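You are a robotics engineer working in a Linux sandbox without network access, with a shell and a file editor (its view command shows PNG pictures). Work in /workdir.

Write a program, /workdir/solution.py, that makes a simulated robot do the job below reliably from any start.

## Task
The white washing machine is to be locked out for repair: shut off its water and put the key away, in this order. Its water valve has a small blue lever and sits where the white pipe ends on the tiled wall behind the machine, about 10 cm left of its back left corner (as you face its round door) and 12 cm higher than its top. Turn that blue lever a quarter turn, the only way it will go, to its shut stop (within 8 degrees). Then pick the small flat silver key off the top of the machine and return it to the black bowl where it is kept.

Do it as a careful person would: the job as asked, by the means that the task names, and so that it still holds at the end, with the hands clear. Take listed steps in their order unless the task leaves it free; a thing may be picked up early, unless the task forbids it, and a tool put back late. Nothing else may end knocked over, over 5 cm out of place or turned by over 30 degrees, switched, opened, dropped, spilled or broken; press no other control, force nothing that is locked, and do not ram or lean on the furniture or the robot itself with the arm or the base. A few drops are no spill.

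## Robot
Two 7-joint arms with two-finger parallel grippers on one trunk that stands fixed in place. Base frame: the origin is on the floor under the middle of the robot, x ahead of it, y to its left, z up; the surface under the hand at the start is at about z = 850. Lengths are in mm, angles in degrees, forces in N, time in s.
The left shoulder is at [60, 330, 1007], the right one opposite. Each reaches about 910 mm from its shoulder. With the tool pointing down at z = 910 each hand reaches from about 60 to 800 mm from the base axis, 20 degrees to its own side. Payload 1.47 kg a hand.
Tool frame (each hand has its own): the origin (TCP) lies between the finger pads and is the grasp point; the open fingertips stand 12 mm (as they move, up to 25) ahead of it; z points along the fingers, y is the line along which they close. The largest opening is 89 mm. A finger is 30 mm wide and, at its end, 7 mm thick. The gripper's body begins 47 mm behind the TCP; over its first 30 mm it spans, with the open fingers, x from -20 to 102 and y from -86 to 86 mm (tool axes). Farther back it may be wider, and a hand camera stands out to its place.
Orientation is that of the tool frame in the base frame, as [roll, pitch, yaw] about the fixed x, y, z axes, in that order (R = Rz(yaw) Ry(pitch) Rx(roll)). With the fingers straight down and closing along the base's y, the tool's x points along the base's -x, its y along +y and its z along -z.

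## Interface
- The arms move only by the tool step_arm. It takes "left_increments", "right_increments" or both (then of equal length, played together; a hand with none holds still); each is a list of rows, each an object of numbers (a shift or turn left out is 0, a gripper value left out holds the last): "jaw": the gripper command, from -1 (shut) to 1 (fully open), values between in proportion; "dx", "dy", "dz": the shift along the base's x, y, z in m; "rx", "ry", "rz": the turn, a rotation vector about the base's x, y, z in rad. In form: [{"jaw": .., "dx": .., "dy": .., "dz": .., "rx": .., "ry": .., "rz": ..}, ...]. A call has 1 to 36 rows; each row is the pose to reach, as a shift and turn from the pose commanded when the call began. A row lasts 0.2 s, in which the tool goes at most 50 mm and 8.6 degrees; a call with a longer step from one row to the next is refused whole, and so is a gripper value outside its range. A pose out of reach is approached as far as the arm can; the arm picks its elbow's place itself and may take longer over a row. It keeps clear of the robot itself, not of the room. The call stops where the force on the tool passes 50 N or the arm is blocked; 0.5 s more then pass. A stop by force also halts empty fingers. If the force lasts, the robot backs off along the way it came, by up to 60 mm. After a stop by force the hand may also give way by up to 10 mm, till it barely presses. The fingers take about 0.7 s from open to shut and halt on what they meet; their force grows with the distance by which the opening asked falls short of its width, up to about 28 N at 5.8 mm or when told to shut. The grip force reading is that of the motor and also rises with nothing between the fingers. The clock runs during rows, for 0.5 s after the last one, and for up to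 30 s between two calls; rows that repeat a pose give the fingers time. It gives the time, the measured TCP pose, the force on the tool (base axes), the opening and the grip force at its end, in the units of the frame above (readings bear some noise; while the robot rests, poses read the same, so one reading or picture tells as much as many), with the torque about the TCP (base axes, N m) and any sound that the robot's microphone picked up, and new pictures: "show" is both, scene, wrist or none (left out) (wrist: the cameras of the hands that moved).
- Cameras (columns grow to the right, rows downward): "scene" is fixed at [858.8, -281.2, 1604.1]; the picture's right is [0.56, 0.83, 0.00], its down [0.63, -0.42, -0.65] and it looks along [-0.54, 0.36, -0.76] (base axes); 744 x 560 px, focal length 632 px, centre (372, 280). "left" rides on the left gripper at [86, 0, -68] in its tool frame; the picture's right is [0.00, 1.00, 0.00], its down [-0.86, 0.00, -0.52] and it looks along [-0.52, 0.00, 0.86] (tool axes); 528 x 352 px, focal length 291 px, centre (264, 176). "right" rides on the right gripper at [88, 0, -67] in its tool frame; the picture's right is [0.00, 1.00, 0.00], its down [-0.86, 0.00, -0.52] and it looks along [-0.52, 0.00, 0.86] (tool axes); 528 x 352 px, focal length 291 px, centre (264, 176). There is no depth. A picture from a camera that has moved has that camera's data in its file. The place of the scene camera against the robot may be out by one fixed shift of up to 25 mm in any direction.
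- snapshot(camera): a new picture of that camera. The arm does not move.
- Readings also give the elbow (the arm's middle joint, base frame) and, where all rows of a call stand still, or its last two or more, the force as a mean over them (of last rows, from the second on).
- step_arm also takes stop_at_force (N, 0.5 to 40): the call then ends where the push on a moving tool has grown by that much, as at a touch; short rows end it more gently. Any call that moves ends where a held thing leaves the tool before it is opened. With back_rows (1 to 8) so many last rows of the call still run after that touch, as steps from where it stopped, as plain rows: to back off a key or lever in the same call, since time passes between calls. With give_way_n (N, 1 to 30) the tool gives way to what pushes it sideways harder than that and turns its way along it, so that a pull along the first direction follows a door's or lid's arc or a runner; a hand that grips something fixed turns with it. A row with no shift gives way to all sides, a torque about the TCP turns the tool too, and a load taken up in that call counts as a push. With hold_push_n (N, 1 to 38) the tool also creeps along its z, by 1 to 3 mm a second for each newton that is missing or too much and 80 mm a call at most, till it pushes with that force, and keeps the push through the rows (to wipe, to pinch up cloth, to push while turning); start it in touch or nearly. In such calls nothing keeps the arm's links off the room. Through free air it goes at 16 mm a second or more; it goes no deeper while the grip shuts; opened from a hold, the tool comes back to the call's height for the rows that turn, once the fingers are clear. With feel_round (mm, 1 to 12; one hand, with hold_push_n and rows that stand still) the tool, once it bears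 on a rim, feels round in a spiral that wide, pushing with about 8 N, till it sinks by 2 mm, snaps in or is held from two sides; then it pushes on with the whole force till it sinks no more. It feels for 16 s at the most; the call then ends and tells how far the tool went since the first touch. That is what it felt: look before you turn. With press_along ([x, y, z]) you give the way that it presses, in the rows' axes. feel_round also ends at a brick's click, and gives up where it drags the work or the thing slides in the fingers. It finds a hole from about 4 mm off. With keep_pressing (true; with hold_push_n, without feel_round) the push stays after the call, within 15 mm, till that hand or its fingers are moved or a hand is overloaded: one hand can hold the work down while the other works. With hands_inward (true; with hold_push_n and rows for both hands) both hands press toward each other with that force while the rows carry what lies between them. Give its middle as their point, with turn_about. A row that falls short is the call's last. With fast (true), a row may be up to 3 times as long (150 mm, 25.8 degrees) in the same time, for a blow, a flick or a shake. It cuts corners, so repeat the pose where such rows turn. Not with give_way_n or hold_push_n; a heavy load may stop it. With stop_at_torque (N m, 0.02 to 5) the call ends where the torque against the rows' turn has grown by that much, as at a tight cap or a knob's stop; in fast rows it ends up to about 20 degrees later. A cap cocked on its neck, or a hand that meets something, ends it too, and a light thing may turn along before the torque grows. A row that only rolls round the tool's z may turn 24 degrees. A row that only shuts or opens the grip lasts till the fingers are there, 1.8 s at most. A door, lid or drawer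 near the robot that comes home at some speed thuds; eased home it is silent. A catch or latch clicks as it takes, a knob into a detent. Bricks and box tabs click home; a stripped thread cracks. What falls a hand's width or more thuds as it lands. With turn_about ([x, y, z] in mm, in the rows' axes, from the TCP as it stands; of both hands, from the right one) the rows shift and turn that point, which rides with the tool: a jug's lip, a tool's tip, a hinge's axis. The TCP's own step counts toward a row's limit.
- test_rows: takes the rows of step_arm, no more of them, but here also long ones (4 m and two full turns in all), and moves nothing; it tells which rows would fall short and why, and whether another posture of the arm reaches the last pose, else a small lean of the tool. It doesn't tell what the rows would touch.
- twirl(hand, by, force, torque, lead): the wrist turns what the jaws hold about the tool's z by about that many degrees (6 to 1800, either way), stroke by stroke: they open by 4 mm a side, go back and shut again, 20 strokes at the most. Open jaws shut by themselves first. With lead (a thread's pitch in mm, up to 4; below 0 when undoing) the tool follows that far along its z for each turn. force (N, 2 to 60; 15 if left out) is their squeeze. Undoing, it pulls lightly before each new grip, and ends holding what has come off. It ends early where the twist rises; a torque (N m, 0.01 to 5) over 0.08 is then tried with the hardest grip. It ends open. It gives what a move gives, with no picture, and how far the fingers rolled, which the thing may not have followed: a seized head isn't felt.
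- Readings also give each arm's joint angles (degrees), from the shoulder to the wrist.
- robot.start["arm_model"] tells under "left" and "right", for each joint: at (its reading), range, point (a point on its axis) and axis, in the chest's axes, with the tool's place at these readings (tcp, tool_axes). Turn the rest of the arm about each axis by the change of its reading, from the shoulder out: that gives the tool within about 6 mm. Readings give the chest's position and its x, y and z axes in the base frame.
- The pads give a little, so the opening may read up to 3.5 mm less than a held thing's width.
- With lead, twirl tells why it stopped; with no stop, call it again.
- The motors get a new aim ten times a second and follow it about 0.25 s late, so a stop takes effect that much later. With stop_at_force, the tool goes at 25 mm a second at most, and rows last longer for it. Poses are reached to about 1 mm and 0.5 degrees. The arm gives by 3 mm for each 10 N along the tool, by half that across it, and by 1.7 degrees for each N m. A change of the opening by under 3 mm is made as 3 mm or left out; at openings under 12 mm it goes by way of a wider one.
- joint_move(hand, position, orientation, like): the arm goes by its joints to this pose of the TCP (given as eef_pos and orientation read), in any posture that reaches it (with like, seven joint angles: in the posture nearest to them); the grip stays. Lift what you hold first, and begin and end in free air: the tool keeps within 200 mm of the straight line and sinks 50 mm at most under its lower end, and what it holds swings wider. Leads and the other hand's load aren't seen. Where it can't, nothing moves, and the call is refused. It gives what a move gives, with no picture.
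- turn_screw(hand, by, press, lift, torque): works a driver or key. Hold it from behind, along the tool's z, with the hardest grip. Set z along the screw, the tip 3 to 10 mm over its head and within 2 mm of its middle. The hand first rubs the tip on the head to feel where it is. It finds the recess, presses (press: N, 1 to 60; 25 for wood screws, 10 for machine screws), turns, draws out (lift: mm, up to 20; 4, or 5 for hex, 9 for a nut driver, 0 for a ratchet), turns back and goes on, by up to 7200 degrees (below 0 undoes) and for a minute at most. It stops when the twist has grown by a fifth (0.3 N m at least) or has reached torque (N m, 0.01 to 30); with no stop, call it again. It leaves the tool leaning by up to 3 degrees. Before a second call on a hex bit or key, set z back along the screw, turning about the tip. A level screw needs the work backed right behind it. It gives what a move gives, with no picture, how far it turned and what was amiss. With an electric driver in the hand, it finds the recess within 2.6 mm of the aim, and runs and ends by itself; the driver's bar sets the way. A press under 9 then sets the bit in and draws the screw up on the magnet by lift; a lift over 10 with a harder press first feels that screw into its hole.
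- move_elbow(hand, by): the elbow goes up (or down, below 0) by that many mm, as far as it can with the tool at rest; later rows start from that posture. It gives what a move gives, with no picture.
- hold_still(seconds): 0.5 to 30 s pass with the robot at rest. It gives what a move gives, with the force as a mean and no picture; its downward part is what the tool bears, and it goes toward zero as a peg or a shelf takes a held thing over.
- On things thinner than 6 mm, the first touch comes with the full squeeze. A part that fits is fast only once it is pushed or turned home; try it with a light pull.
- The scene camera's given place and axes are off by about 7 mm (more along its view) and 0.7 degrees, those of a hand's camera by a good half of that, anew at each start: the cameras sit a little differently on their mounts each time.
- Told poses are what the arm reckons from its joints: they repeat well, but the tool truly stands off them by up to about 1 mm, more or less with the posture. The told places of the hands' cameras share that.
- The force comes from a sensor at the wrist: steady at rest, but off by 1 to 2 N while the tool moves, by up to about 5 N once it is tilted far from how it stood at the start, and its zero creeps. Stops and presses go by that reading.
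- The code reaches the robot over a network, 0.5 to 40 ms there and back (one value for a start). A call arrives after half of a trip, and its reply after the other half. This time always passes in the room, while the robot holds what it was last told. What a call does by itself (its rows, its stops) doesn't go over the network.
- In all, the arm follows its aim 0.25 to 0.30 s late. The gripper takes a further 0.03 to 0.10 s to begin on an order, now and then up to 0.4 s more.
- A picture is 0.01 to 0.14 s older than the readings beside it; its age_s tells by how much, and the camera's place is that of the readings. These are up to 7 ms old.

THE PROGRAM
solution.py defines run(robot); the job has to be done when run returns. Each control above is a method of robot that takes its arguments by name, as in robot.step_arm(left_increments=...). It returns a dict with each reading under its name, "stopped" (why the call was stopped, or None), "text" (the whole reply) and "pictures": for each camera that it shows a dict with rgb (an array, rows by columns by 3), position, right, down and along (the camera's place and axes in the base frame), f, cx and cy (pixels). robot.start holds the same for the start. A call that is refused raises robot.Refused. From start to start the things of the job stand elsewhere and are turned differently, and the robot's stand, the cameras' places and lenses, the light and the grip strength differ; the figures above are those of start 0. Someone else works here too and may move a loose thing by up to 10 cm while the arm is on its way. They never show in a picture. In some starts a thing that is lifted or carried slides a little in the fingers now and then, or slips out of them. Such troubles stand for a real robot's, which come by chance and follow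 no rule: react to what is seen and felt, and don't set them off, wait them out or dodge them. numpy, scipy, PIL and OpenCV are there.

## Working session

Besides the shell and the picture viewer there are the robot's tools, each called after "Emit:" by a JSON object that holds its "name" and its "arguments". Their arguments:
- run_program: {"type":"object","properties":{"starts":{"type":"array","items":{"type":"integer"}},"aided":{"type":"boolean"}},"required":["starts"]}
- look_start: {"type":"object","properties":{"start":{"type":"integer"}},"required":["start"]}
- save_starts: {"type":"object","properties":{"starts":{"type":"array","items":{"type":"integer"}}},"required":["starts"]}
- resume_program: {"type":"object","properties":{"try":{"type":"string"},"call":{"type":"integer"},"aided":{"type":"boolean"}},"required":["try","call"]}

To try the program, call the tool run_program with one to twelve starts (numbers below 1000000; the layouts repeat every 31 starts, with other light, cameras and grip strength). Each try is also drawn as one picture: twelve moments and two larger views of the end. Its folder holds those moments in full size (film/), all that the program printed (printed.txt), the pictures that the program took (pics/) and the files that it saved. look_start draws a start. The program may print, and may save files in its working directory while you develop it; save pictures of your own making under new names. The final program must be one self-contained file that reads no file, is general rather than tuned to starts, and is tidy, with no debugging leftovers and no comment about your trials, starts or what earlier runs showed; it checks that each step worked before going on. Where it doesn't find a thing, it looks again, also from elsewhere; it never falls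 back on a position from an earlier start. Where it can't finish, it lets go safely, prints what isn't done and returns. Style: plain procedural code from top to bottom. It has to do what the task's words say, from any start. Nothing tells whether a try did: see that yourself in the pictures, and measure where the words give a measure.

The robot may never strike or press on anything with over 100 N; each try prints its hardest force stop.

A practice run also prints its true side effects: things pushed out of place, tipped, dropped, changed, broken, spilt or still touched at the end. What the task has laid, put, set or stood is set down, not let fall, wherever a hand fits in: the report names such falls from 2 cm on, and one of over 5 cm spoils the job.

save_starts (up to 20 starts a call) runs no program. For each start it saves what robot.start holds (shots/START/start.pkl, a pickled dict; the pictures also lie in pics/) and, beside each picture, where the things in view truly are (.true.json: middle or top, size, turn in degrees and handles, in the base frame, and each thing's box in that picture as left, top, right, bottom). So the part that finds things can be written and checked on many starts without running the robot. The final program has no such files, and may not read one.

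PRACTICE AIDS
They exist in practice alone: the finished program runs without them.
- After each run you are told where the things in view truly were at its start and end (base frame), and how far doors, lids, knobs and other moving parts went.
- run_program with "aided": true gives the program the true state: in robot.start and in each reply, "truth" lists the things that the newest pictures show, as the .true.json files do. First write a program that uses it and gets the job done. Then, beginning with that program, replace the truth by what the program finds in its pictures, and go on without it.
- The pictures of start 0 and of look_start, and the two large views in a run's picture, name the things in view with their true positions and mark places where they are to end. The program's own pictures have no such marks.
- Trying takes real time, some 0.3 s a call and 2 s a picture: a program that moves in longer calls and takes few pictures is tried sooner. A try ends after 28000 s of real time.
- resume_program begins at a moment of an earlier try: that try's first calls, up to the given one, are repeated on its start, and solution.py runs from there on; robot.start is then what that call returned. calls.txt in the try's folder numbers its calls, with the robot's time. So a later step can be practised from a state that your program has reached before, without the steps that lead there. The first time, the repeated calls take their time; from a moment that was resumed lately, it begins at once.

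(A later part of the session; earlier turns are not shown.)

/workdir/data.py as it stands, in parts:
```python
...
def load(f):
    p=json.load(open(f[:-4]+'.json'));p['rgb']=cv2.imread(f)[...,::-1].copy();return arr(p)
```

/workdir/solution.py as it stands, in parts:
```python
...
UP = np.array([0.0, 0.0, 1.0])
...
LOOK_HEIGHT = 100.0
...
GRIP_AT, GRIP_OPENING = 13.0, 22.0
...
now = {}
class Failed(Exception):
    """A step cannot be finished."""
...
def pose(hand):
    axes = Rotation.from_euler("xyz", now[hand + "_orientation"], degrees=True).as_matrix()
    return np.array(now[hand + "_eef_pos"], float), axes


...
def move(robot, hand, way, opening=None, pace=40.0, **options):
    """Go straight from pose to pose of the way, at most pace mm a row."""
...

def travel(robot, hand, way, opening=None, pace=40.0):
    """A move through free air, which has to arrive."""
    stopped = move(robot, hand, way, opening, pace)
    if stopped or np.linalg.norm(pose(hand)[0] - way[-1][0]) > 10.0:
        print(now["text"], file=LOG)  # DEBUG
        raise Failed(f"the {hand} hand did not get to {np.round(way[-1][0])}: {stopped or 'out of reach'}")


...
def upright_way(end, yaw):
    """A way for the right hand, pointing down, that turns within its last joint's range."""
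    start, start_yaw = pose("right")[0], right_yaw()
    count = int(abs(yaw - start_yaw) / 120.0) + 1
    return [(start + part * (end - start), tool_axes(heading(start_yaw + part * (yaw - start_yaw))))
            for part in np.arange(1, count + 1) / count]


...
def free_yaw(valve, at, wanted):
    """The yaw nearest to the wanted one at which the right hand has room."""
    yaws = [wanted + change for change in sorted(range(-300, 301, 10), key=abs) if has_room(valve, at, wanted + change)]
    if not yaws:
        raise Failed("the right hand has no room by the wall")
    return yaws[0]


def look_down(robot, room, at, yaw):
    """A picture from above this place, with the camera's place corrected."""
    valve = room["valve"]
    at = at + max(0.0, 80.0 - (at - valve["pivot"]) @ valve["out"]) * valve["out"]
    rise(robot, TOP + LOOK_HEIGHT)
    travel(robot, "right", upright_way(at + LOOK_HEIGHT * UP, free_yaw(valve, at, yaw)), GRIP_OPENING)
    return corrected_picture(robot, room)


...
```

```bash
cd /workdir && cp solution.py sol_v1.py && python3 - <<'E'
s=open('solution.py').read()
s=s.replace('''def travel(robot, hand, way, opening=None, pace=40.0):
    """A move through free air, which has to arrive."""
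    stopped = move(robot, hand, way, opening, pace)
    if stopped or np.linalg.norm(pose(hand)[0] - way[-1][0]) > 10.0:
        print(now["text"], file=LOG)  # DEBUG
        raise Failed(f"the {hand} hand did not get to {np.round(way[-1][0])}: {stopped or 'out of reach'}")
''','''def lift_elbow(robot, hand):
    """Turning the hand lets the elbow sink to the side, which costs reach."""
    if abs(now[hand + "_joint angles"][2]) > 25.0:
        now.update(robot.move_elbow(hand=hand, by=200.0))
        print(f"  {now['t']:.0f} elbow {hand[0]}", *now[hand + "_eef_pos"], "J", *np.round(now[hand + "_joint angles"]).astype(int), "E", *np.round(now[hand + "_elbow"]).astype(int), now["text"].split("\\n")[-4:], file=LOG, flush=True)  # DEBUG


def travel(robot, hand, way, opening=None, pace=40.0):
    """A move through free air, which has to arrive."""
    for poses in (way, way[-1:]):
        stopped = move(robot, hand, poses, opening, pace)
        if stopped:
            break
        if np.linalg.norm(pose(hand)[0] - way[-1][0]) < 10.0:
            return
        print(now["text"], file=LOG)  # DEBUG
        lift_elbow(robot, hand)
    raise Failed(f"the {hand} hand did not get to {np.round(way[-1][0])}: {stopped or 'out of reach'}")
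''')
s=s.replace('''    travel(robot, "right", upright_way(at + LOOK_HEIGHT * UP, free_yaw(valve, at, yaw)), GRIP_OPENING)
    return corrected_picture''','''    travel(robot, "right", upright_way(at + LOOK_HEIGHT * UP, free_yaw(valve, at, yaw)), GRIP_OPENING)
    lift_elbow(robot, "right")
    return corrected_picture''')
open('solution.py','w').write(s)
E
```

```text
(no output)
```

Emit:
{"name": "run_program", "arguments": {"starts": [3,15,17]}}

```text
start 3: the program ran to its end; ended at 80 s after 53 calls; force stops 0; side effects: none; picture: runs/017_start3/film.png
truly, at the start (base frame, mm): washer water lever middle [542.0, 229.0, 970.0], turned to 90.0 degrees (shut 0.0, open 90.0); door key middle [333.0, -185.0, 851.0], turned -81.0 degrees; black bowl middle [563.0, 55.0, 878.0], turned 128.0 degrees
truly, at the end (base frame, mm): washer water lever middle [498.0, 229.0, 970.0], turned to -0.0 degrees (shut 0.0, open 90.0); door key middle [564.0, 59.0, 858.0], turned -80.0 degrees; black bowl middle [563.0, 55.0, 878.0], turned 128.0 degrees; washing machine soap drawer middle [363.0, -216.0, 770.0], slid to 0.0 (shut 0.0, open 200.0); washing machine program dial middle [426.0, -408.0, 776.0], turned to 0.0 degrees (shut 0.0, open 315.0); round wooden board middle [624.0, -350.0, 858.0], turned -15.0 degrees
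truly, parts that move: washer water lever turns from 0 (shut) to 90 (open) degrees: 90 at the start, -0 to 90 on the way, -0 at the end; washing machine program dial turns from 0 (shut) to 315 (open) degrees: 0 at the start, 0 to 0 on the way, 0 at the end; washing machine soap drawer slides from 0 (shut) to 200 (open) mm: 0 at the start, 0 to 0 on the way, 0 at the end
lever 3 [518.9 250.1 971.3 -45.3] rms 0.43
The water is shut off: the lever has turned by 89 degrees.
calib [562.8  54.   -7.6   4. ] res 1.2
pinch [ 335.7 -185.2] -80/100 s0.50 z874.9 8.6:8.0/2.2/8 rode 0.0 -> 2.3
The key lies in the bowl.

start 15: the program ran to its end; ended at 80 s after 53 calls; force stops 0; side effects: none; picture: runs/017_start15/film.png
truly, at the start (base frame, mm): washer water lever middle [542.0, 229.0, 970.0], turned to 90.0 degrees (shut 0.0, open 90.0); door key middle [454.0, -138.0, 851.0], turned 116.0 degrees; black bowl middle [612.0, -25.0, 878.0], turned -45.0 degrees; washing machine soap drawer middle [363.0, -216.0, 770.0], slid to 0.0 (shut 0.0, open 200.0)
truly, at the end (base frame, mm): washer water lever middle [498.0, 229.0, 970.0], turned to -0.0 degrees (shut 0.0, open 90.0); door key middle [613.0, -27.0, 858.0], turned 115.0 degrees; black bowl middle [612.0, -25.0, 878.0], turned -45.0 degrees; washing machine soap drawer middle [363.0, -216.0, 770.0], slid to 0.0 (shut 0.0, open 200.0); washing machine program dial middle [426.0, -408.0, 776.0], turned to 0.0 degrees (shut 0.0, open 315.0); round wooden board middle [624.0, -350.0, 858.0], turned -15.0 degrees
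truly, parts that move: washer water lever turns from 0 (shut) to 90 (open) degrees: 90 at the start, -0 to 90 on the way, -0 at the end; washing machine soap drawer slides from 0 (shut) to 200 (open) mm: 0 at the start, 0 to 0 on the way, 0 at the end; washing machine program dial turns from 0 (shut) to 315 (open) degrees: 0 at the start, 0 to 0 on the way, 0 at the end
lever 3 [519.  251.1 971.1 -45.6] rms 0.43
The water is shut off: the lever has turned by 89 degrees.
calib [610.4 -23.5  -6.8   2.9] res 1.5
pinch [ 456.4 -137.3] 115/115 s0.69 z875.4 8.6:8.0/3.1/7 rode -0.5 -> 2.8
The key lies in the bowl.

start 17: the program ran to its end; ended at 78 s after 51 calls; force stops 0; side effects: none; picture: runs/017_start17/film.png
truly, at the start (base frame, mm): washer water lever middle [542.0, 229.0, 970.0], turned to 90.0 degrees (shut 0.0, open 90.0); door key middle [442.0, -70.0, 851.0], turned -86.0 degrees; black bowl middle [612.0, -25.0, 878.0], turned -45.0 degrees; washing machine soap drawer middle [363.0, -216.0, 770.0], slid to 0.0 (shut 0.0, open 200.0)
truly, at the end (base frame, mm): washer water lever middle [498.0, 229.0, 970.0], turned to 0.0 degrees (shut 0.0, open 90.0); door key middle [610.0, -17.0, 858.0], turned -86.0 degrees; black bowl middle [612.0, -25.0, 878.0], turned -45.0 degrees; washing machine soap drawer middle [363.0, -216.0, 770.0], slid to 0.0 (shut 0.0, open 200.0); washing machine program dial middle [426.0, -408.0, 776.0], turned to 0.0 degrees (shut 0.0, open 315.0); round wooden board middle [624.0, -350.0, 858.0], turned -15.0 degrees
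truly, parts that move: washer water lever turns from 0 (shut) to 90 (open) degrees: 90 at the start, -0 to 90 on the way, 0 at the end; washing machine soap drawer slides from 0 (shut) to 200 (open) mm: 0 at the start, 0 to 0 on the way, 0 at the end; washing machine program dial turns from 0 (shut) to 315 (open) degrees: 0 at the start, 0 to 0 on the way, 0 at the end
lever 3 [519.8 250.5 971.6 -45.6] rms 0.40
The water is shut off: the lever has turned by 88 degrees.
calib [610.7 -23.7  -2.5  -0.7] res 0.9
pinch [441.9 -71.3] -86/94 s0.65 z875.3 8.6:8.1/2.6/7 rode 0.0 -> 3.1
The key lies in the bowl.
```

```bash
cd /workdir && grep -B1 -A1 elbow runs/017_start*/log.txt | cut -c1-420 | head -40
```

```text
runs/017_start15/log.txt-  38 r 606.5 -23.5 1005.2 F 0.0 -0.4 -0.6 w 22.0 0.1 y29 J 54 38 -40 66 23 84 -12 E 212 -180 1215 
runs/017_start15/log.txt:  39 elbow r 606.9 -24.0 1005.7 J 48 35 -30 66 17 83 -9 E 218 -195 1220 ['right_elbow: [218.0, -195.1, 1219.8]', 'right hand out of reach, approached as far as the arm can: row 1', 'chest position: [0.0, -0.0, 1007.0]', 'chest axes: [[1.0, 0.0, 0.0], [0.0, 1.0, 0.0], [0.0, 0.0, 1.0]]']
runs/017_start15/log.txt-bowl? 0.83 [614.5 -16.2  72.4]
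runs/017_start15/log.txt-  42 r 606.6 -23.8 1005.7 F 0.1 0.1 0.0 w 22.0 0.0 y-71 J 57 39 -46 66 27 85 86 E 208 -172 1211 
runs/017_start15/log.txt:  43 elbow r 606.6 -24.0 1006.1 J 40 33 -17 67 9 82 95 E 224 -212 1226 ['right_elbow: [224.1, -211.9, 1226.1]', 'right hand out of reach, approached as far as the arm can: row 1', 'chest position: [0.0, -0.0, 1007.0]', 'chest axes: [[1.0, 0.0, 0.0], [0.0, 1.0, 0.0], [0.0, 0.0, 1.0]]']
runs/017_start15/log.txt-bowl? 0.79 [614.7 -29.9  72.1]
--
runs/017_start3/log.txt-  41 r 554.3 54.9 1005.7 F 0.2 0.1 0.0 w 22.0 0.1 y-62 J 56 35 -29 66 16 83 92 E 196 -174 1221 
runs/017_start3/log.txt:  42 elbow r 554.2 55.1 1005.9 J 49 33 -17 66 9 82 95 E 205 -188 1225 ['right_elbow: [204.9, -187.9, 1225.0]', 'right hand out of reach, approached as far as the arm can: row 1', 'chest position: [-0.0, -0.0, 1007.1]', 'chest axes: [[1.0, 0.0, 0.0], [0.0, 1.0, 0.0], [0.0, 0.0, 1.0]]']
runs/017_start3/log.txt-bowl? 0.66 [570.2  50.4  71.4]
--
runs/017_start3/log.txt-  50 r 336.2 -197.8 950.0 F 0.5 -0.4 -0.2 w 22.0 0.0 y99 J 81 -48 -46 147 -34 74 -42 E 68 -527 1230 
runs/017_start3/log.txt:  51 elbow r 336.0 -197.6 949.8 J 52 -35 -23 148 -14 65 -60 E -3 -442 1276 ['right_elbow: [-2.9, -442.2, 1276.1]', 'right hand out of reach, approached as far as the arm can: row 1', 'chest position: [-0.2, 0.1, 1007.1]', 'chest axes: [[1.0, 0.0, 0.0002], [0.0, 1.0, -0.0001], [-0.0002, 0.0001, 1.0]]']
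runs/017_start3/log.txt-key? 0.50 [ 335.7 -185.2  279.6] 850.0
```

Emit:
{"name": "run_program", "arguments": {"starts": [18,23,24,25,26,27,28,29,30]}}

```text
start 18: the program ran to its end; ended at 95 s after 65 calls; force stops 0; side effects: none; picture: runs/018_start18/film.png
truly, at the start (base frame, mm): washer water lever middle [506.0, 194.0, 970.0], turned to 90.0 degrees (shut 0.0, open 90.0); door key middle [320.0, -285.0, 851.0], turned 67.0 degrees; black bowl middle [449.0, -68.0, 878.0], turned 36.0 degrees; washing machine soap drawer middle [328.0, -251.0, 770.0], slid to 0.0 (shut 0.0, open 200.0); round wooden board middle [589.0, -385.0, 858.0], turned -15.0 degrees
truly, at the end (base frame, mm): washer water lever middle [462.0, 194.0, 970.0], turned to -0.0 degrees (shut 0.0, open 90.0); door key middle [451.0, -74.0, 858.0], turned 68.0 degrees; black bowl middle [449.0, -68.0, 878.0], turned 36.0 degrees; washing machine soap drawer middle [328.0, -251.0, 770.0], slid to 0.0 (shut 0.0, open 200.0); round wooden board middle [589.0, -385.0, 858.0], turned -15.0 degrees
truly, parts that move: washer water lever turns from 0 (shut) to 90 (open) degrees: 90 at the start, -0 to 90 on the way, -0 at the end; washing machine soap drawer slides from 0 (shut) to 200 (open) mm: 0 at the start, 0 to 0 on the way, 0 at the end; washing machine program dial turns from 0 (shut) to 315 (open) degrees: 0 at the start, 0 to 0 on the way, 0 at the end
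lever 3 [485.3 215.4 973.1 -45.1] rms 0.45
The water is shut off: the lever has turned by 89 degrees.
calib [450.5 -69.7   3.3  -2.2] res 1.4
pinch [ 320.3 -284.7] 67/67 s0.68 z875.5 8.6:8.1/9.8/8 8.9:8.1/9.0/8 9.2:8.1/0.1/9 8.8:8.1/8.1/8 9.1:8.1/6.4/9 rode -0.3 -> 6.3
The key lies in the bowl.

start 23: the program ran to its end; ended at 79 s after 54 calls; force stops 0; side effects: none; picture: runs/018_start23/film.png
truly, at the start (base frame, mm): washer water lever middle [542.0, 229.0, 970.0], turned to 90.0 degrees (shut 0.0, open 90.0); door key middle [428.0, -175.0, 851.0], turned -144.0 degrees; black bowl middle [508.0, -23.0, 878.0], turned 46.0 degrees; washing machine soap drawer middle [363.0, -216.0, 770.0], slid to 0.0 (shut 0.0, open 200.0)
truly, at the end (base frame, mm): washer water lever middle [498.0, 229.0, 970.0], turned to -0.0 degrees (shut 0.0, open 90.0); door key middle [513.0, -24.0, 858.0], turned -142.0 degrees; black bowl middle [509.0, -23.0, 878.0], turned 46.0 degrees; washing machine program dial middle [426.0, -408.0, 776.0], turned to 0.0 degrees (shut 0.0, open 315.0); round wooden board middle [625.0, -350.0, 858.0], turned -15.0 degrees
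truly, parts that move: washer water lever turns from 0 (shut) to 90 (open) degrees: 90 at the start, -0 to 90 on the way, -0 at the end; washing machine soap drawer slides from 0 (shut) to 200 (open) mm: 0 at the start, 0 to 0 on the way, 0 at the end; washing machine program dial turns from 0 (shut) to 315 (open) degrees: 0 at the start, 0 to 0 on the way, 0 at the end
lever 3 [519.6 250.8 971.4 -44.9] rms 0.36
The water is shut off: the lever has turned by 90 degrees.
calib [510.6 -23.9  -0.4  -1. ] res 1.5
pinch [ 427.1 -176. ] -142/38 s0.63 z875.5 8.6:8.0/5.7/8 rode -0.3 -> 5.4
The key lies in the bowl.

start 24: the program ran to its end; ended at 107 s after 72 calls; force stops 0; side effects: none; picture: runs/018_start24/film.png
truly, at the start (base frame, mm): washer water lever middle [542.0, 229.0, 970.0], turned to 90.0 degrees (shut 0.0, open 90.0); door key middle [337.0, -132.0, 851.0], turned -90.0 degrees; black bowl middle [511.0, 4.0, 878.0], turned 36.0 degrees; washing machine soap drawer middle [363.0, -216.0, 770.0], slid to 0.0 (shut 0.0, open 200.0); round wooden board middle [624.0, -350.0, 858.0], turned -15.0 degrees
truly, at the end (base frame, mm): washer water lever middle [498.0, 229.0, 970.0], turned to -0.0 degrees (shut 0.0, open 90.0); door key middle [513.0, 10.0, 858.0], turned -89.0 degrees; black bowl middle [511.0, 4.0, 878.0], turned 36.0 degrees; washing machine soap drawer middle [363.0, -216.0, 770.0], slid to 0.0 (shut 0.0, open 200.0); round wooden board middle [624.0, -350.0, 858.0], turned -15.0 degrees; washing machine program dial middle [426.0, -408.0, 776.0], turned to 0.0 degrees (shut 0.0, open 315.0)
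truly, parts that move: washer water lever turns from 0 (shut) to 90 (open) degrees: 90 at the start, -0 to 90 on the way, -0 at the end; washing machine soap drawer slides from 0 (shut) to 200 (open) mm: 0 at the start, 0 to 0 on the way, 0 at the end; washing machine program dial turns from 0 (shut) to 315 (open) degrees: 0 at the start, 0 to 0 on the way, 0 at the end
lever 3 [519.  251.9 970.4 -45.6] rms 0.40
The water is shut off: the lever has turned by 88 degrees.
calib [512.3   1.1   5.3  -3. ] res 1.9
pinch [ 338.8 -135.2] -90/90 s0.57 z875.2 8.6:8.4/1.2/9 8.2:8.1/8.2/8 8.5:8.1/6.8/8 8.8:8.1/7.3/9 9.1:9.9/0.4/8 8.7:8.1/7.8/8 9.0:8.1/3.8/9 rode -0.6 -> 4.1
The key lies in the bowl.

start 25: the program ran to its end; ended at 89 s after 59 calls; force stops 0; side effects: none; picture: runs/018_start25/film.png
truly, at the start (base frame, mm): washer water lever middle [542.0, 229.0, 970.0], turned to 90.0 degrees (shut 0.0, open 90.0); door key middle [325.0, -204.0, 851.0], turned 97.0 degrees; black bowl middle [612.0, -25.0, 878.0], turned -45.0 degrees
truly, at the end (base frame, mm): washer water lever middle [498.0, 229.0, 970.0], turned to -0.0 degrees (shut 0.0, open 90.0); door key middle [615.0, -28.0, 858.0], turned 98.0 degrees; black bowl middle [612.0, -25.0, 878.0], turned -45.0 degrees; washing machine soap drawer middle [363.0, -216.0, 770.0], slid to 0.0 (shut 0.0, open 200.0); washing machine program dial middle [426.0, -408.0, 776.0], turned to 0.0 degrees (shut 0.0, open 315.0); round wooden board middle [625.0, -350.0, 858.0], turned -15.0 degrees
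truly, parts that move: washer water lever turns from 0 (shut) to 90 (open) degrees: 90 at the start, -0 to 90 on the way, -0 at the end; washing machine program dial turns from 0 (shut) to 315 (open) degrees: 0 at the start, 0 to 0 on the way, 0 at the end; washing machine soap drawer slides from 0 (shut) to 200 (open) mm: 0 at the start, 0 to 0 on the way, 0 at the end
lever 3 [519.5 251.  971.5 -45. ] rms 0.32
The water is shut off: the lever has turned by 89 degrees.
calib [611.9 -22.8  -1.    0.4] res 1.1
pinch [ 325.2 -204.8] 98/98 s0.49 z875.4 8.6:9.1/1.5/10 8.2:8.0/1.0/8 7.8:8.0/3.7/10 rode -0.4 -> 3.1
The key lies in the bowl.

start 26: the program ran to its end; ended at 124 s after 88 calls; force stops 0; side effects: none; picture: runs/018_start26/film.png
truly, at the start (base frame, mm): washer water lever middle [542.0, 229.0, 970.0], turned to 90.0 degrees (shut 0.0, open 90.0); door key middle [332.0, -242.0, 851.0], turned -16.0 degrees; black bowl middle [542.0, 5.0, 878.0], turned 45.0 degrees
truly, at the end (base frame, mm): washer water lever middle [498.0, 229.0, 970.0], turned to -0.0 degrees (shut 0.0, open 90.0); door key middle [547.0, 5.0, 858.0], turned -165.0 degrees; black bowl middle [542.0, 5.0, 878.0], turned 45.0 degrees; washing machine soap drawer middle [363.0, -216.0, 770.0], slid to 0.0 (shut 0.0, open 200.0); washing machine program dial middle [426.0, -408.0, 776.0], turned to 0.0 degrees (shut 0.0, open 315.0); round wooden board middle [624.0, -350.0, 858.0], turned -15.0 degrees
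truly, parts that move: washer water lever turns from 0 (shut) to 90 (open) degrees: 90 at the start, -0 to 90 on the way, -0 at the end; washing machine program dial turns from 0 (shut) to 315 (open) degrees: 0 at the start, 0 to 0 on the way, 0 at the end; washing machine soap drawer slides from 0 (shut) to 200 (open) mm: 0 at the start, 0 to 0 on the way, 0 at the end
lever 3 [518.9 249.4 971.9 -45.6] rms 0.44
The water is shut off: the lever has turned by 89 degrees.
calib [541.5   5.   -2.3   1.7] res 1.6
pinch [ 330.5 -240.9] -15/-15 s0.72 z875.4 8.6:7.9/6.9/9 8.9:7.9/7.7/9 9.2:7.9/5.6/9 rode -0.7 -> 5.5
The key slipped on the way.
pinch [ 434.8 -184. ] -165/15 s0.36 z875.1 8.6:8.8/1.6/8 8.2:7.9/4.0/8 rode -0.3 -> 4.3
The key lies in the bowl.

start 27: the program ran to its end; ended at 136 s after 99 calls; force stops 0; side effects: none; picture: runs/018_start27/film.png
truly, at the start (base frame, mm): washer water lever middle [542.0, 229.0, 970.0], turned to 90.0 degrees (shut 0.0, open 90.0); door key middle [467.0, -57.0, 851.0], turned -45.0 degrees; black bowl middle [612.0, -25.0, 878.0], turned -45.0 degrees; washing machine soap drawer middle [363.0, -216.0, 770.0], slid to 0.0 (shut 0.0, open 200.0)
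truly, at the end (base frame, mm): washer water lever middle [498.0, 229.0, 970.0], turned to -0.0 degrees (shut 0.0, open 90.0); door key middle [610.0, -22.0, 858.0], turned -45.0 degrees; black bowl middle [612.0, -25.0, 878.0], turned -45.0 degrees; washing machine soap drawer middle [363.0, -216.0, 770.0], slid to 0.0 (shut 0.0, open 200.0); round wooden board middle [625.0, -350.0, 858.0], turned -15.0 degrees
truly, parts that move: washer water lever turns from 0 (shut) to 90 (open) degrees: 90 at the start, -0 to 90 on the way, -0 at the end; washing machine soap drawer slides from 0 (shut) to 200 (open) mm: 0 at the start, 0 to 0 on the way, 0 at the end; washing machine program dial turns from 0 (shut) to 315 (open) degrees: 0 at the start, 0 to 0 on the way, 0 at the end
lever 3 [519.7 252.3 970.5 -44.9] rms 0.49
The water is shut off: the lever has turned by 89 degrees.
calib [612.8 -23.2  -1.7   1.4] res 0.5
pinch [468.9 -53.6] -46/-46 s0.77 z876.0 8.6:8.0/7.6/7 8.9:8.0/7.2/8 9.2:8.0/7.5/7 9.2:8.0/3.2/8 rode -0.4 -> 0.1
pinch [468.8 -53.1] -45/-45 s0.78 z876.0 8.6:8.0/6.8/7 8.9:8.4/0.1/5 8.5:11.2/0.0/4 8.1:8.0/8.0/6 8.4:8.0/7.9/7 8.7:8.0/0.1/7 8.3:8.0/6.7/6 8.6:8.0/5.9/9 rode -0.3 -> 5.8
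The key lies in the bowl.

start 28: the program ran to its end; ended at 80 s after 54 calls; force stops 0; side effects: door key was dropped, not set down; door key was let fall 7 cm into its place; picture: runs/018_start28/film.png
truly, at the start (base frame, mm): washer water lever middle [542.0, 229.0, 970.0], turned to 90.0 degrees (shut 0.0, open 90.0); door key middle [467.0, -78.0, 851.0], turned -52.0 degrees; black bowl middle [612.0, -25.0, 878.0], turned -45.0 degrees; washing machine soap drawer middle [363.0, -216.0, 770.0], slid to 0.0 (shut 0.0, open 200.0)
truly, at the end (base frame, mm): washer water lever middle [498.0, 229.0, 970.0], turned to -0.0 degrees (shut 0.0, open 90.0); door key middle [471.0, -76.0, 851.0], turned -50.0 degrees; black bowl middle [612.0, -25.0, 878.0], turned -45.0 degrees; washing machine soap drawer middle [363.0, -216.0, 770.0], slid to 0.0 (shut 0.0, open 200.0)
truly, parts that move: washer water lever turns from 0 (shut) to 90 (open) degrees: 90 at the start, -0 to 90 on the way, -0 at the end; washing machine soap drawer slides from 0 (shut) to 200 (open) mm: 0 at the start, 0 to 0 on the way, 0 at the end; washing machine program dial turns from 0 (shut) to 315 (open) degrees: 0 at the start, 0 to 0 on the way, 0 at the end
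lever 3 [519.8 250.4 971.4 -45.5] rms 0.32
The water is shut off: the lever has turned by 90 degrees.
calib [611.6 -24.2   2.    0.8] res 1.0
pinch [467.  -75.3] -52/-52 s0.72 z875.1 8.6:7.9/6.5/7 8.9:12.2/0.1/6 8.5:7.9/6.7/8 8.8:7.9/6.0/8 rode 0.0 -> 6.3
The key slipped on the way.
Not done: the key is not put away (the right hand did not get to [474. -86. 950.]: stopped in row 1 (right hand): the held thing left the tool; the commanded pose is now the measured one).

start 29: the program ran to its end; ended at 149 s after 109 calls; force stops 0; side effects: none; picture: runs/018_start29/film.png
truly, at the start (base frame, mm): washer water lever middle [542.0, 229.0, 970.0], turned to 90.0 degrees (shut 0.0, open 90.0); door key middle [401.0, -197.0, 851.0], turned 141.0 degrees; black bowl middle [476.0, -29.0, 878.0], turned 56.0 degrees
truly, at the end (base frame, mm): washer water lever middle [498.0, 229.0, 970.0], turned to 0.0 degrees (shut 0.0, open 90.0); door key middle [483.0, -32.0, 858.0], turned 144.0 degrees; black bowl middle [476.0, -29.0, 878.0], turned 56.0 degrees; washing machine soap drawer middle [363.0, -216.0, 770.0], slid to 0.0 (shut 0.0, open 200.0)
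truly, parts that move: washer water lever turns from 0 (shut) to 90 (open) degrees: 90 at the start, -0 to 90 on the way, 0 at the end; washing machine soap drawer slides from 0 (shut) to 200 (open) mm: 0 at the start, 0 to 0 on the way, 0 at the end; washing machine program dial turns from 0 (shut) to 315 (open) degrees: 0 at the start, 0 to 0 on the way, 0 at the end
lever 3 [520.5 249.7 973.2 -45.6] rms 0.44
The water is shut off: the lever has turned by 89 degrees.
calib [477.9 -28.7   3.4  -3.6] res 1.5
pinch [ 400.7 -193.7] 142/-38 s0.69 z875.6 8.6:8.1/3.3/6 rode -0.3 -> 0.0
pinch [ 400.2 -194.3] 142/-38 s0.74 z875.3 8.6:8.7/0.9/9 8.2:8.1/6.9/8 8.5:8.1/8.0/8 8.8:8.1/6.5/8 9.1:11.9/0.0/8 8.7:8.1/8.2/7 9.0:9.3/0.8/10 8.6:8.1/9.6/10 8.9:8.1/6.5/10 9.2:8.1/0.0/10 rode 0.2 -> 0.2
pinch [ 403.2 -190.7] 144/-36 s0.72 z875.5 8.6:12.5/0.1/8 8.2:8.1/3.8/7 rode -0.2 -> 3.4
The key lies in the bowl.

start 30: the program ran to its end; ended at 116 s after 85 calls; force stops 0; side effects: none; picture: runs/018_start30/film.png
truly, at the start (base frame, mm): washer water lever middle [542.0, 229.0, 970.0], turned to 90.0 degrees (shut 0.0, open 90.0); door key middle [422.0, -66.0, 851.0], turned -56.0 degrees; black bowl middle [535.0, 30.0, 878.0], turned 44.0 degrees; washing machine soap drawer middle [363.0, -216.0, 770.0], slid to 0.0 (shut 0.0, open 200.0)
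truly, at the end (base frame, mm): washer water lever middle [498.0, 229.0, 970.0], turned to 0.0 degrees (shut 0.0, open 90.0); door key middle [533.0, 32.0, 858.0], turned -56.0 degrees; black bowl middle [535.0, 30.0, 878.0], turned 44.0 degrees; washing machine soap drawer middle [363.0, -216.0, 770.0], slid to 0.0 (shut 0.0, open 200.0); washing machine program dial middle [426.0, -408.0, 776.0], turned to 0.0 degrees (shut 0.0, open 315.0); round wooden board middle [624.0, -350.0, 858.0], turned -15.0 degrees
truly, parts that move: washer water lever turns from 0 (shut) to 90 (open) degrees: 90 at the start, -0 to 90 on the way, 0 at the end; washing machine soap drawer slides from 0 (shut) to 200 (open) mm: 0 at the start, 0 to 0 on the way, 0 at the end; washing machine program dial turns from 0 (shut) to 315 (open) degrees: 0 at the start, 0 to 0 on the way, 0 at the end
lever 3 [519.2 250.4 971.  -45.2] rms 0.40
The water is shut off: the lever has turned by 90 degrees.
calib [534.8  29.5  -2.3  -1.2] res 1.3
pinch [421.  -65.4] -56/124 s0.67 z875.3 8.6:8.8/0.4/9 8.2:8.0/1.3/8 7.8:8.0/7.1/8 8.1:8.0/7.5/8 8.4:8.0/7.2/8 8.7:8.3/0.8/8 8.3:9.1/2.5/8 rode -0.5 -> 0.1
pinch [421.2 -65. ] -56/124 s0.68 z875.1 8.6:8.0/12.4/7 8.9:8.0/3.6/6 rode -0.3 -> 3.4
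The key lies in the bowl.
```

```bash
cd /workdir && grep -v "^ *[0-9]* l " runs/018_start28/log.txt | cut -c1-220 | tail -28; echo ======; grep -v "^ *[0-9]* l " runs/018_start26/log.txt | cut -c1-220 | sed -n '28,75p'; ls runs/018_start28/pics; cat runs/018_start28/calls.txt | tail -8 | cut -c1-300
```

```text
key? 0.73 [470.3 -91.5 309.4] 850.0
  46 r 469.4 -90.9 949.3 F -0.1 -0.2 0.0 w 21.6 0.1 y-71 J 66 2 -36 118 1 60 100 E 110 -293 1298 
  46 elbow r 469.9 -90.8 949.5 J 66 3 -36 117 2 61 100 E 111 -292 1298 ['right_elbow: [111.0, -292.0, 1298.0]', 'right hand out of reach, approached as far as the arm can: row 1', 'chest position: [0.0, -0.0, 1006.9]', '
key? 0.73 [467.  -74.9 308.1] 850.0
  48 r 475.2 -85.7 950.0 F 0.3 -0.2 0.1 w 21.6 0.1 y-52 J 64 4 -35 116 3 61 80 E 114 -286 1296 
  48 elbow r 475.2 -85.5 950.2 J 64 4 -35 116 3 61 80 E 114 -286 1296 ['right_elbow: [114.0, -286.0, 1296.1]', 'right hand out of reach, approached as far as the arm can: row 1', 'chest position: [0.0, -0.0, 1006.9]', 'c
key? 0.72 [467.  -75.3 308.5] 850.0
  49 r 475.2 -85.5 950.2 F 0.1 -0.2 0.1 w 21.6 0.1 y-52 J 64 4 -35 116 3 61 80 E 114 -286 1296 
  53 r 475.3 -85.5 882.4 F 0.2 0.1 0.1 w 21.6 0.0 y-52 J 63 10 -33 122 6 50 77 E 128 -261 1288 
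  54 r 474.8 -85.8 880.5 F 0.1 -0.1 0.1 w 21.6 0.0 y-52 J 62 10 -33 122 7 50 77 E 128 -261 1288 
  56 r 474.9 -85.8 875.1 F 0.3 -0.1 0.4 w 21.6 0.1 y-52 J 62 10 -33 122 8 49 76 E 130 -258 1287 stopped in row 7 (right hand): the force
  57 r 475.2 -85.5 875.0 F -2.6 -1.7 8.0 w 22.0 1.5 y-52 J 62 10 -33 122 8 49 76 E 130 -258 1287 
  58 r 476.6 -84.2 875.2 F 0.3 -0.7 7.2 w 14.4 0.1 y-52 J 62 11 -33 122 8 49 76 E 130 -257 1287 
  60 r 476.2 -84.5 875.1 F 0.2 -0.5 7.2 w 11.5 0.1 y-52 J 62 10 -33 122 8 49 77 E 130 -258 1287 
  61 r 476.5 -84.2 875.1 F 1.1 -0.7 7.3 w 7.9 6.5 y-52 J 62 11 -33 122 8 49 77 E 131 -257 1287 
  63 r 476.3 -84.2 875.2 F 0.4 -0.1 0.7 w 11.5 0.0 y-52 J 62 11 -33 122 8 49 77 E 131 -257 1287 
  64 r 476.4 -84.2 875.2 F -0.5 -1.1 7.3 w 11.5 0.1 y-52 J 62 11 -33 122 8 49 77 E 131 -257 1287 
  65 r 476.5 -84.2 875.2 F 1.6 0.0 6.0 w 12.2 0.1 y-52 J 62 11 -33 122 8 49 77 E 131 -257 1287 
  67 r 476.6 -84.2 875.3 F 0.1 -0.2 0.1 w 11.5 0.0 y-52 J 62 11 -32 122 8 50 77 E 131 -257 1287 
  68 r 476.7 -84.2 875.2 F 1.0 -0.8 6.2 w 11.5 0.1 y-52 J 62 11 -32 122 8 49 77 E 131 -257 1287 
  70 r 476.2 -84.5 875.1 F -0.7 -0.3 7.7 w 7.9 6.7 y-52 J 62 11 -32 122 8 49 77 E 131 -257 1287 
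  72 r 476.1 -84.7 875.2 F 0.6 -0.3 0.6 w 11.5 0.0 y-52 J 62 10 -32 122 7 49 77 E 131 -258 1287 
  72 r 476.2 -84.6 875.2 F -1.3 -1.7 7.7 w 11.5 0.2 y-52 J 62 11 -32 122 8 50 77 E 131 -257 1287 
  74 r 475.8 -85.1 875.1 F -0.7 -1.4 7.6 w 7.9 6.0 y-52 J 62 11 -32 122 7 49 77 E 131 -258 1287 
  75 r 474.8 -85.5 886.8 F 0.3 -0.2 -0.2 w 7.9 6.3 y-52 J 62 9 -32 122 6 51 78 E 127 -264 1289 
  77 r 474.5 -85.5 939.9 F 0.2 -0.3 0.1 w 8.3 0.2 y-52 J 62 5 -32 117 3 60 80 E 117 -283 1295 
  78 r 475.3 -85.3 948.8 F 0.4 -0.2 0.4 w 7.9 0.0 y-52 J 62 4 -32 116 3 61 80 E 116 -285 1296 stopped in row 1 (right hand): the held 
  80 r 339.1 -230.5 1157.2 F 0.2 -0.2 0.2 w 7.9 0.0 y-52 J 57 -36 -23 114 -13 99 88 E 4 -454 1272 
======
  64 r 343.8 -244.1 875.1 F -2.8 0.8 8.9 w 12.4 0.5 y-15 J 29 -28 -12 159 -7 49 38 E -14 -383 1290 
  65 r 343.8 -245.1 874.8 F -2.6 -3.3 9.4 w 7.9 7.7 y-15 J 28 -28 -12 159 -8 49 38 E -14 -383 1290 
  67 r 343.8 -245.1 875.0 F -0.2 0.2 0.8 w 11.5 0.1 y-15 J 28 -28 -12 159 -8 49 38 E -15 -383 1290 
  68 r 343.9 -244.9 875.0 F -2.1 -3.0 9.1 w 12.1 0.6 y-15 J 28 -28 -12 159 -8 49 38 E -14 -383 1290 
  69 r 344.1 -244.5 874.7 F -1.5 -2.5 8.8 w 7.9 5.6 y-15 J 28 -28 -12 159 -8 49 38 E -14 -383 1290 
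  70 r 342.8 -244.8 886.8 F -0.1 -0.2 0.3 w 7.9 5.5 y-15 J 28 -29 -12 158 -7 51 38 E -22 -386 1287 
  72 r 374.2 -205.3 940.0 F 0.1 -0.2 0.3 w 7.9 5.8 y-15 J 31 -25 -9 145 -4 59 40 E -1 -375 1295 
  74 r 432.6 -135.2 940.6 F -0.2 -0.2 0.0 w 9.5 0.0 y-16 J 33 -8 -6 130 -1 58 44 E 73 -327 1304 stopped in row 4 (right hand): the held 
  74 r 432.1 -135.3 950.3 F -0.1 0.2 0.3 w 9.5 0.0 y-16 J 33 -8 -6 129 -1 59 44 E 70 -330 1305 
  76 r 541.5 5.4 1005.9 F 0.0 0.0 0.5 w 21.6 0.1 y-15 J 36 22 -2 81 1 77 50 E 191 -237 1258 
bowl? 0.75 [542.1   4.6  74. ]
  77 r 542.8 4.1 1005.9 F -0.1 0.0 0.2 w 21.6 0.1 y-15 J 36 22 -2 81 1 77 50 E 191 -237 1258 
key? 0.24 [608.  -30.9 235.5] 857.0
  82 r 542.5 4.3 1005.9 F -0.2 0.1 0.6 w 21.6 0.0 y125 J 21 23 18 81 -7 77 -86 E 205 -258 1257 
key? 0.17 [572.5  27.6 293.7] 857.0
  87 r 541.6 5.0 1005.4 F -0.3 0.0 0.3 w 21.6 0.0 y-56 J 38 22 -5 82 2 76 89 E 187 -235 1259 
key? 0.20 [481.6 -63.1 341.4] 857.0
key? 0.75 [ 442.4 -177.6  198.8] 850.0
  90 r 442.0 -177.7 950.6 F 0.1 -0.1 0.6 w 21.6 0.2 y-55 J 32 -10 -9 130 -2 60 79 E 64 -337 1305 
key? 0.71 [ 435.6 -184.5  199.7] 850.0
  92 r 423.2 -188.6 949.7 F 0.0 -0.1 0.4 w 21.6 0.1 y20 J 41 -15 -18 135 -6 60 6 E 49 -360 1303 
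key? 0.36 [ 434.8 -184.   195.1] 850.0
  93 r 422.4 -187.6 950.8 F -0.4 -0.1 0.6 w 21.6 0.1 y15 J 40 -15 -18 134 -5 60 10 E 49 -360 1303 
  97 r 422.1 -187.2 882.7 F -0.1 -0.1 0.5 w 21.6 0.1 y15 J 40 -9 -18 141 -4 47 10 E 73 -340 1304 
  98 r 422.3 -187.3 879.9 F -0.2 0.1 0.6 w 21.6 0.1 y15 J 40 -8 -18 141 -4 47 10 E 75 -339 1304 
  100 r 422.5 -187.1 875.1 F 0.0 -0.1 0.7 w 21.6 0.0 y15 J 40 -8 -18 142 -4 46 9 E 77 -337 1304 stopped in row 7 (right hand): the force
  100 r 422.5 -186.9 874.9 F -3.4 -1.8 9.1 w 21.6 0.2 y15 J 40 -8 -18 142 -3 46 9 E 78 -336 1304 
  102 r 423.1 -186.4 875.2 F -2.1 -0.9 8.8 w 14.0 0.8 y15 J 40 -8 -18 141 -3 46 9 E 78 -336 1304 
  103 r 423.3 -186.6 875.1 F -1.5 -0.4 8.3 w 8.8 1.0 y15 J 40 -8 -18 141 -3 46 9 E 78 -336 1304 
  104 r 423.3 -186.6 875.1 F -1.3 -0.3 8.3 w 8.8 1.6 y15 J 40 -8 -18 141 -3 46 9 E 78 -336 1304 
  105 r 423.1 -186.8 875.2 F -0.1 -0.2 1.0 w 12.1 0.0 y15 J 40 -8 -18 141 -3 46 9 E 78 -336 1304 
  106 r 423.2 -186.8 875.2 F -2.1 -0.4 8.4 w 12.1 0.0 y15 J 39 -8 -18 141 -3 46 9 E 78 -336 1304 
  107 r 423.7 -187.1 874.8 F -1.1 -0.7 8.1 w 7.9 4.0 y15 J 39 -8 -18 141 -3 46 9 E 78 -336 1304 
  109 r 422.8 -187.3 887.0 F -0.1 -0.1 0.1 w 7.9 4.3 y15 J 39 -9 -18 141 -4 48 9 E 72 -341 1304 
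  110 r 422.3 -187.0 940.7 F -0.1 0.1 0.5 w 7.9 3.6 y15 J 39 -14 -16 136 -5 58 10 E 51 -356 1303 
  112 r 534.4 3.2 939.8 F 0.0 0.1 0.1 w 7.9 3.4 y15 J 43 23 -9 92 4 66 17 E 184 -227 1257 
bowl? 0.74 [541.2   3.9  73.9]
  114 r 533.8 1.1 888.2 F -0.2 0.2 0.3 w 7.9 3.7 y15 J 42 25 -9 97 4 58 17 E 192 -220 1250 
  117 r 533.9 1.6 881.7 F -0.4 0.0 1.5 w 7.9 3.4 y15 J 44 26 -11 97 6 58 16 E 192 -216 1248 stopped in row 11 (right hand): the forc
  118 r 533.8 1.6 882.0 F -0.4 0.0 1.4 w 15.7 0.1 y15 J 44 26 -11 97 6 58 16 E 192 -216 1248 
  119 r 533.2 0.4 949.4 F -0.1 0.3 0.4 w 15.7 0.1 y15 J 44 22 -11 92 4 67 17 E 180 -228 1260 
  120 r 541.4 4.6 1005.7 F -0.3 0.0 0.0 w 21.6 0.2 y15 J 43 22 -11 82 4 76 17 E 183 -228 1258 
bowl? 0.77 [540.9   3.7  73.6]
  121 r 541.0 3.7 1006.5 F -0.2 -0.1 0.5 w 21.6 0.1 y15 J 43 22 -11 82 4 76 17 E 182 -229 1259 
key? 0.79 [544.4   5.4 195.3] 857.0
  124 r 340.3 -229.2 1156.9 F -0.1 0.0 0.3 w 21.6 0.1 y15 J 40 -33 -13 114 -7 98 13 E -21 -414 1281 
000_left.json
000_left.png
000_right.json
000_right.png
000_scene.json
000_scene.png
003_left.json
003_left.png
006_left.json
006_left.png
008_left.json
008_left.png
018_left.json
018_left.png
021_scene.json
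021_scene.png
023_right.json
023_right.png
025_right.json
025_right.png
028_right.json
028_right.png
031_right.json
031_right.png
032_scene.json
032_scene.png
035_right.json
035_right.png
038_right.json
038_right.png
045_right.json
045_right.png
47 70.0 s step_arm
48 71.6 s step_arm
49 72.5 s step_arm
50 73.7 s step_arm
51 75.1 s step_arm
52 77.3 s step_arm
53 77.9 s step_arm
54 80.0 s step_arm
```

View /workdir/runs/018_start28/film.png

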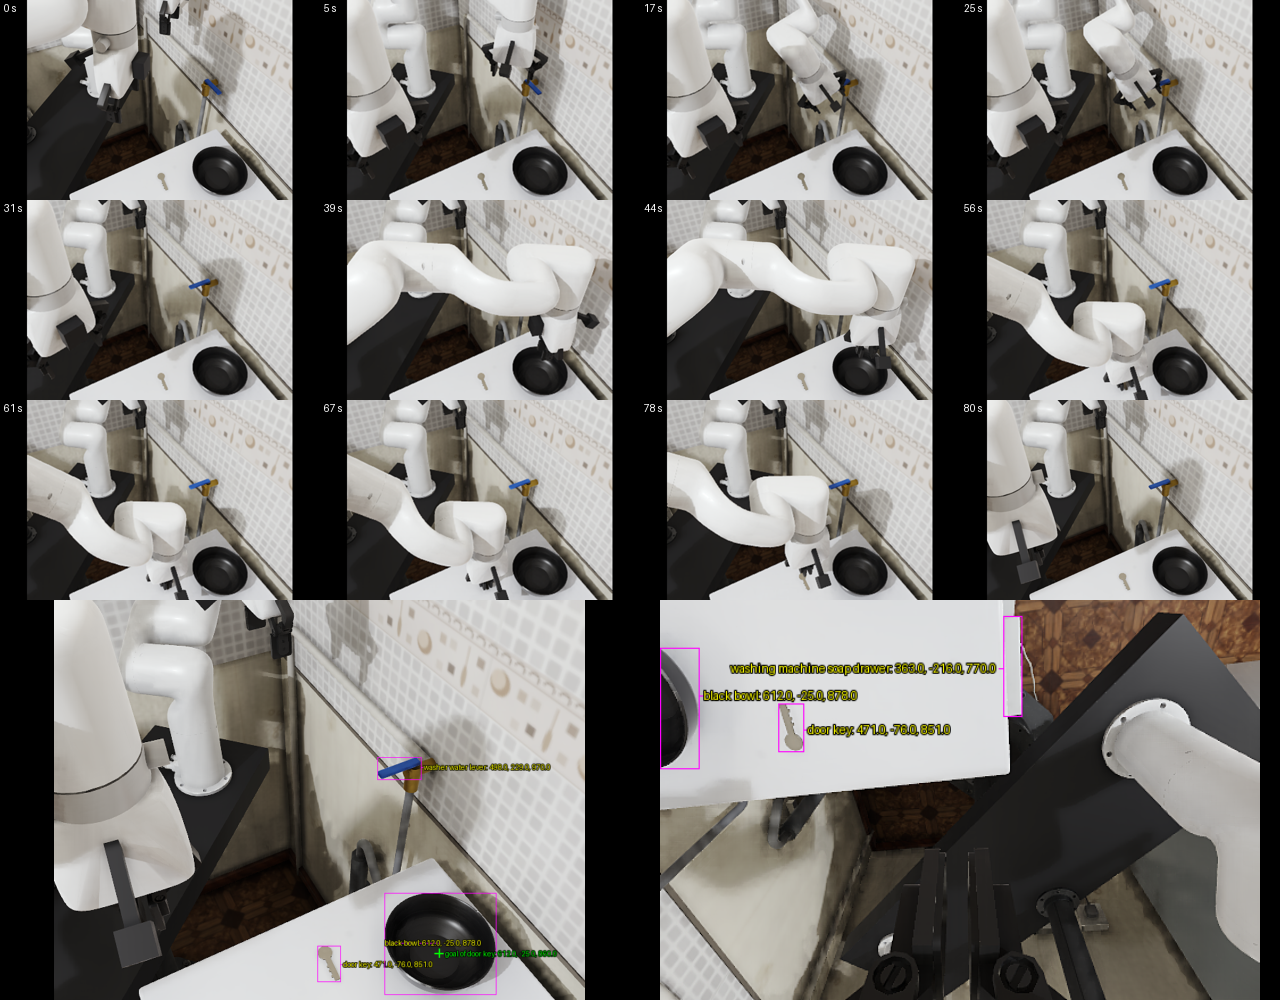

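```bash
cd /workdir && python3 - <<'E'
import glob,re
for d in sorted(glob.glob('runs/01[3-8]_start*')):
    L=open(d+'/printed.txt').read().split('\n')
    out=[]
    for i,l in enumerate(L):
        if l.startswith('pinch'):
            m=re.findall(r'([\d.]+):([\d.]+)/([\d.]+)/',l)
            f=float(l.split('->')[1])
            out.append(f"{m[-1][1]}/{m[-1][2]}>{f}"+("SLIP" if 'slipped' in L[i+1] else ""))
    print(d[5:],*out)
E
python3 - <<'E'
import sys; sys.path.insert(0,'/workdir')
import json,glob,numpy as np
rows=[]
for s in range(31):
    T={}
    for f in glob.glob(f'/workdir/shots/{s}/pics/*.true.json'):
        j=json.load(open(f))
        for t in (j if isinstance(j,list) else j.get('things',j)):
            T[t['name']]=t
    if s==0: print({k:{a:b for a,b in v.items() if a!='box'} for k,v in T.items()})
    lv=np.array(T['washer water lever']['middle'][:2]); al=np.array([.7071,-.7071]); out=np.array([-.7071,-.7071]); pv=lv-31*al
    f=lambda n:(np.array([(np.array(T[n]['middle'][:2])-pv)@al,(np.array(T[n]['middle'][:2])-pv)@out]).round() if n in T else None)
    print(s,f('door key'),f('black bowl'),end=' | ')
E
```

```text
{'washer water lever': {'name': 'washer water lever', 'centre': [542.0, 229.0, 970.0], 'handles': [[555.0, 216.0, 970.0]], 'moves': 'turns', 'axis': [0.0, 0.0, 1.0], 'pivot': [520.0, 251.0, 970.0], 'now': 90.0, 'shut_open': [0.0, 90.0]}, 'door key': {'name': 'door key', 'centre': [356.0, -141.0, 851.0], 'size': [56.0, 21.0, 2.0], 'yaw': -95.0, 'tilt': 0, 'foot_top_z': [850.0, 852.0]}, 'black bowl': {'name': 'black bowl', 'centre': [612.0, -25.0, 878.0], 'size': [150.0, 146.0, 56.0], 'yaw': -45.0, 'tilt': 0, 'foot_top_z': [850.0, 906.0]}}Traceback (most recent call last):
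  File "<stdin>", line 9, in <module>
IndexError: list index out of range
Traceback (most recent call last):
  File "<stdin>", line 11, in <module>
KeyError: 'middle'
```

```bash
cd /workdir && python3 - <<'E'
import glob,re
for d in sorted(glob.glob('runs/01[3-8]_start*')):
    L=open(d+'/printed.txt').read().split('\n')
    out=[]
    for i,l in enumerate(L):
        if l.startswith('pinch') and '->' in l:
            m=re.findall(r'([\d.]+):([\d.]+)/([\d.]+)',l)
            f=float(l.split('->')[1])
            out.append((f"{m[-1][1]}/{m[-1][2]}" if m else '')+f">{f}"+("SLIP" if 'slipped' in L[i+1] else ""))
    print(d[5:],*out,end=' | ')
E
echo; python3 - <<'E'
import sys; sys.path.insert(0,'/workdir')
import json,glob,numpy as np
rows=[]
for s in range(31):
    T={}
    for f in glob.glob(f'/workdir/shots/{s}/pics/*.true.json'):
        j=json.load(open(f))
        for t in (j if isinstance(j,list) else j.get('things',j)):
            T[t['name']]=t
    al=np.array([.7071,-.7071]); out=np.array([-.7071,-.7071]); pv=np.array(T['washer water lever']['pivot'][:2])
    f=lambda n:(np.array([(np.array(T[n]['centre'][:2])-pv)@al,(np.array(T[n]['centre'][:2])-pv)@out]).round().astype(int) if n in T else None)
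    print(s,f('door key'),f('black bowl'),end=' | ')
E
```

```text
013_start0 >4.4 | 013_start19 >3.7 | 014_start1 >5.6 | 014_start11 >5.0 | 014_start16 >0.0 >3.9 | 014_start20 >3.5 | 014_start21 >0.1 >5.5 | 014_start22 >6.7 | 014_start6 >6.0 | 014_start9 >3.2 | 015_start10 7.9/7.9>0.1 7.9/3.1>3.1 | 015_start12 8.0/6.0>6.3 | 015_start13 8.1/3.6>4.0 | 015_start14 8.0/4.0>0.0 8.0/2.6>2.5 | 015_start2 8.0/4.1>3.1 | 015_start3 8.0/2.4>2.1 | 015_start4 7.9/4.1>4.2 | 015_start5 8.2/3.6>3.3 | 015_start7 8.0/6.3>6.6 | 015_start8 8.0/6.4>0.0 8.0/2.8>0.1 8.0/3.0>2.4 | 016_start3 8.8/2.4>0.0 8.0/5.8>0.0 8.0/2.7>3.0 | 017_start15 8.0/3.1>2.8 | 017_start17 8.1/2.6>3.1 | 017_start3 8.0/2.2>2.3 | 018_start18 8.1/6.4>6.3 | 018_start23 8.0/5.7>5.4 | 018_start24 8.1/3.8>4.1 | 018_start25 8.0/3.7>3.1 | 018_start26 7.9/5.6>5.5SLIP 7.9/4.0>4.3 | 018_start27 8.0/3.2>0.1 8.0/5.9>5.8 | 018_start28 7.9/6.0>6.3SLIP | 018_start29 8.1/3.3>0.0 8.1/0.0>0.2 8.1/3.8>3.4 | 018_start30 9.1/2.5>0.1 8.0/3.6>3.4 | 
0 [161 393] [260 130] | 1 [154 492] [260 130] | 2 [152 329] [260 130] | 3 [176 441] [169 108] | 4 [204 252] [260 130] | 5 [187 351] [260 130] | 6 [193 388] [173  95] | 7 [178 421] [260 130] | 8 [219 383] [260 130] | 9 [193 494] [260 130] | 10 [148 264] [170 103] | 11 [127 117] [260 130] | 12 [178 383] [260 130] | 13 [199 278] [260 130] | 14 [194 346] [170 173] | 15 [228 322] [260 130] | 16 [207 265] [173 149] | 17 [172 282] [260 130] | 18 [238 470] [176 226] | 19 [135 114] [260 130] | 20 [230 499] [170 311] | 21 [202 507] [260 130] | 22 [132 411] [169 247] | 23 [236 366] [185 202] | 24 [141 400] [168 181] | 25 [184 460] [260 130] | 26 [216 482] [190 158] | 27 [180 255] [260 130] | 28 [195 270] [260 130] | 29 [233 401] [167 229] | 30 [155 293] [167 146] | 
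```

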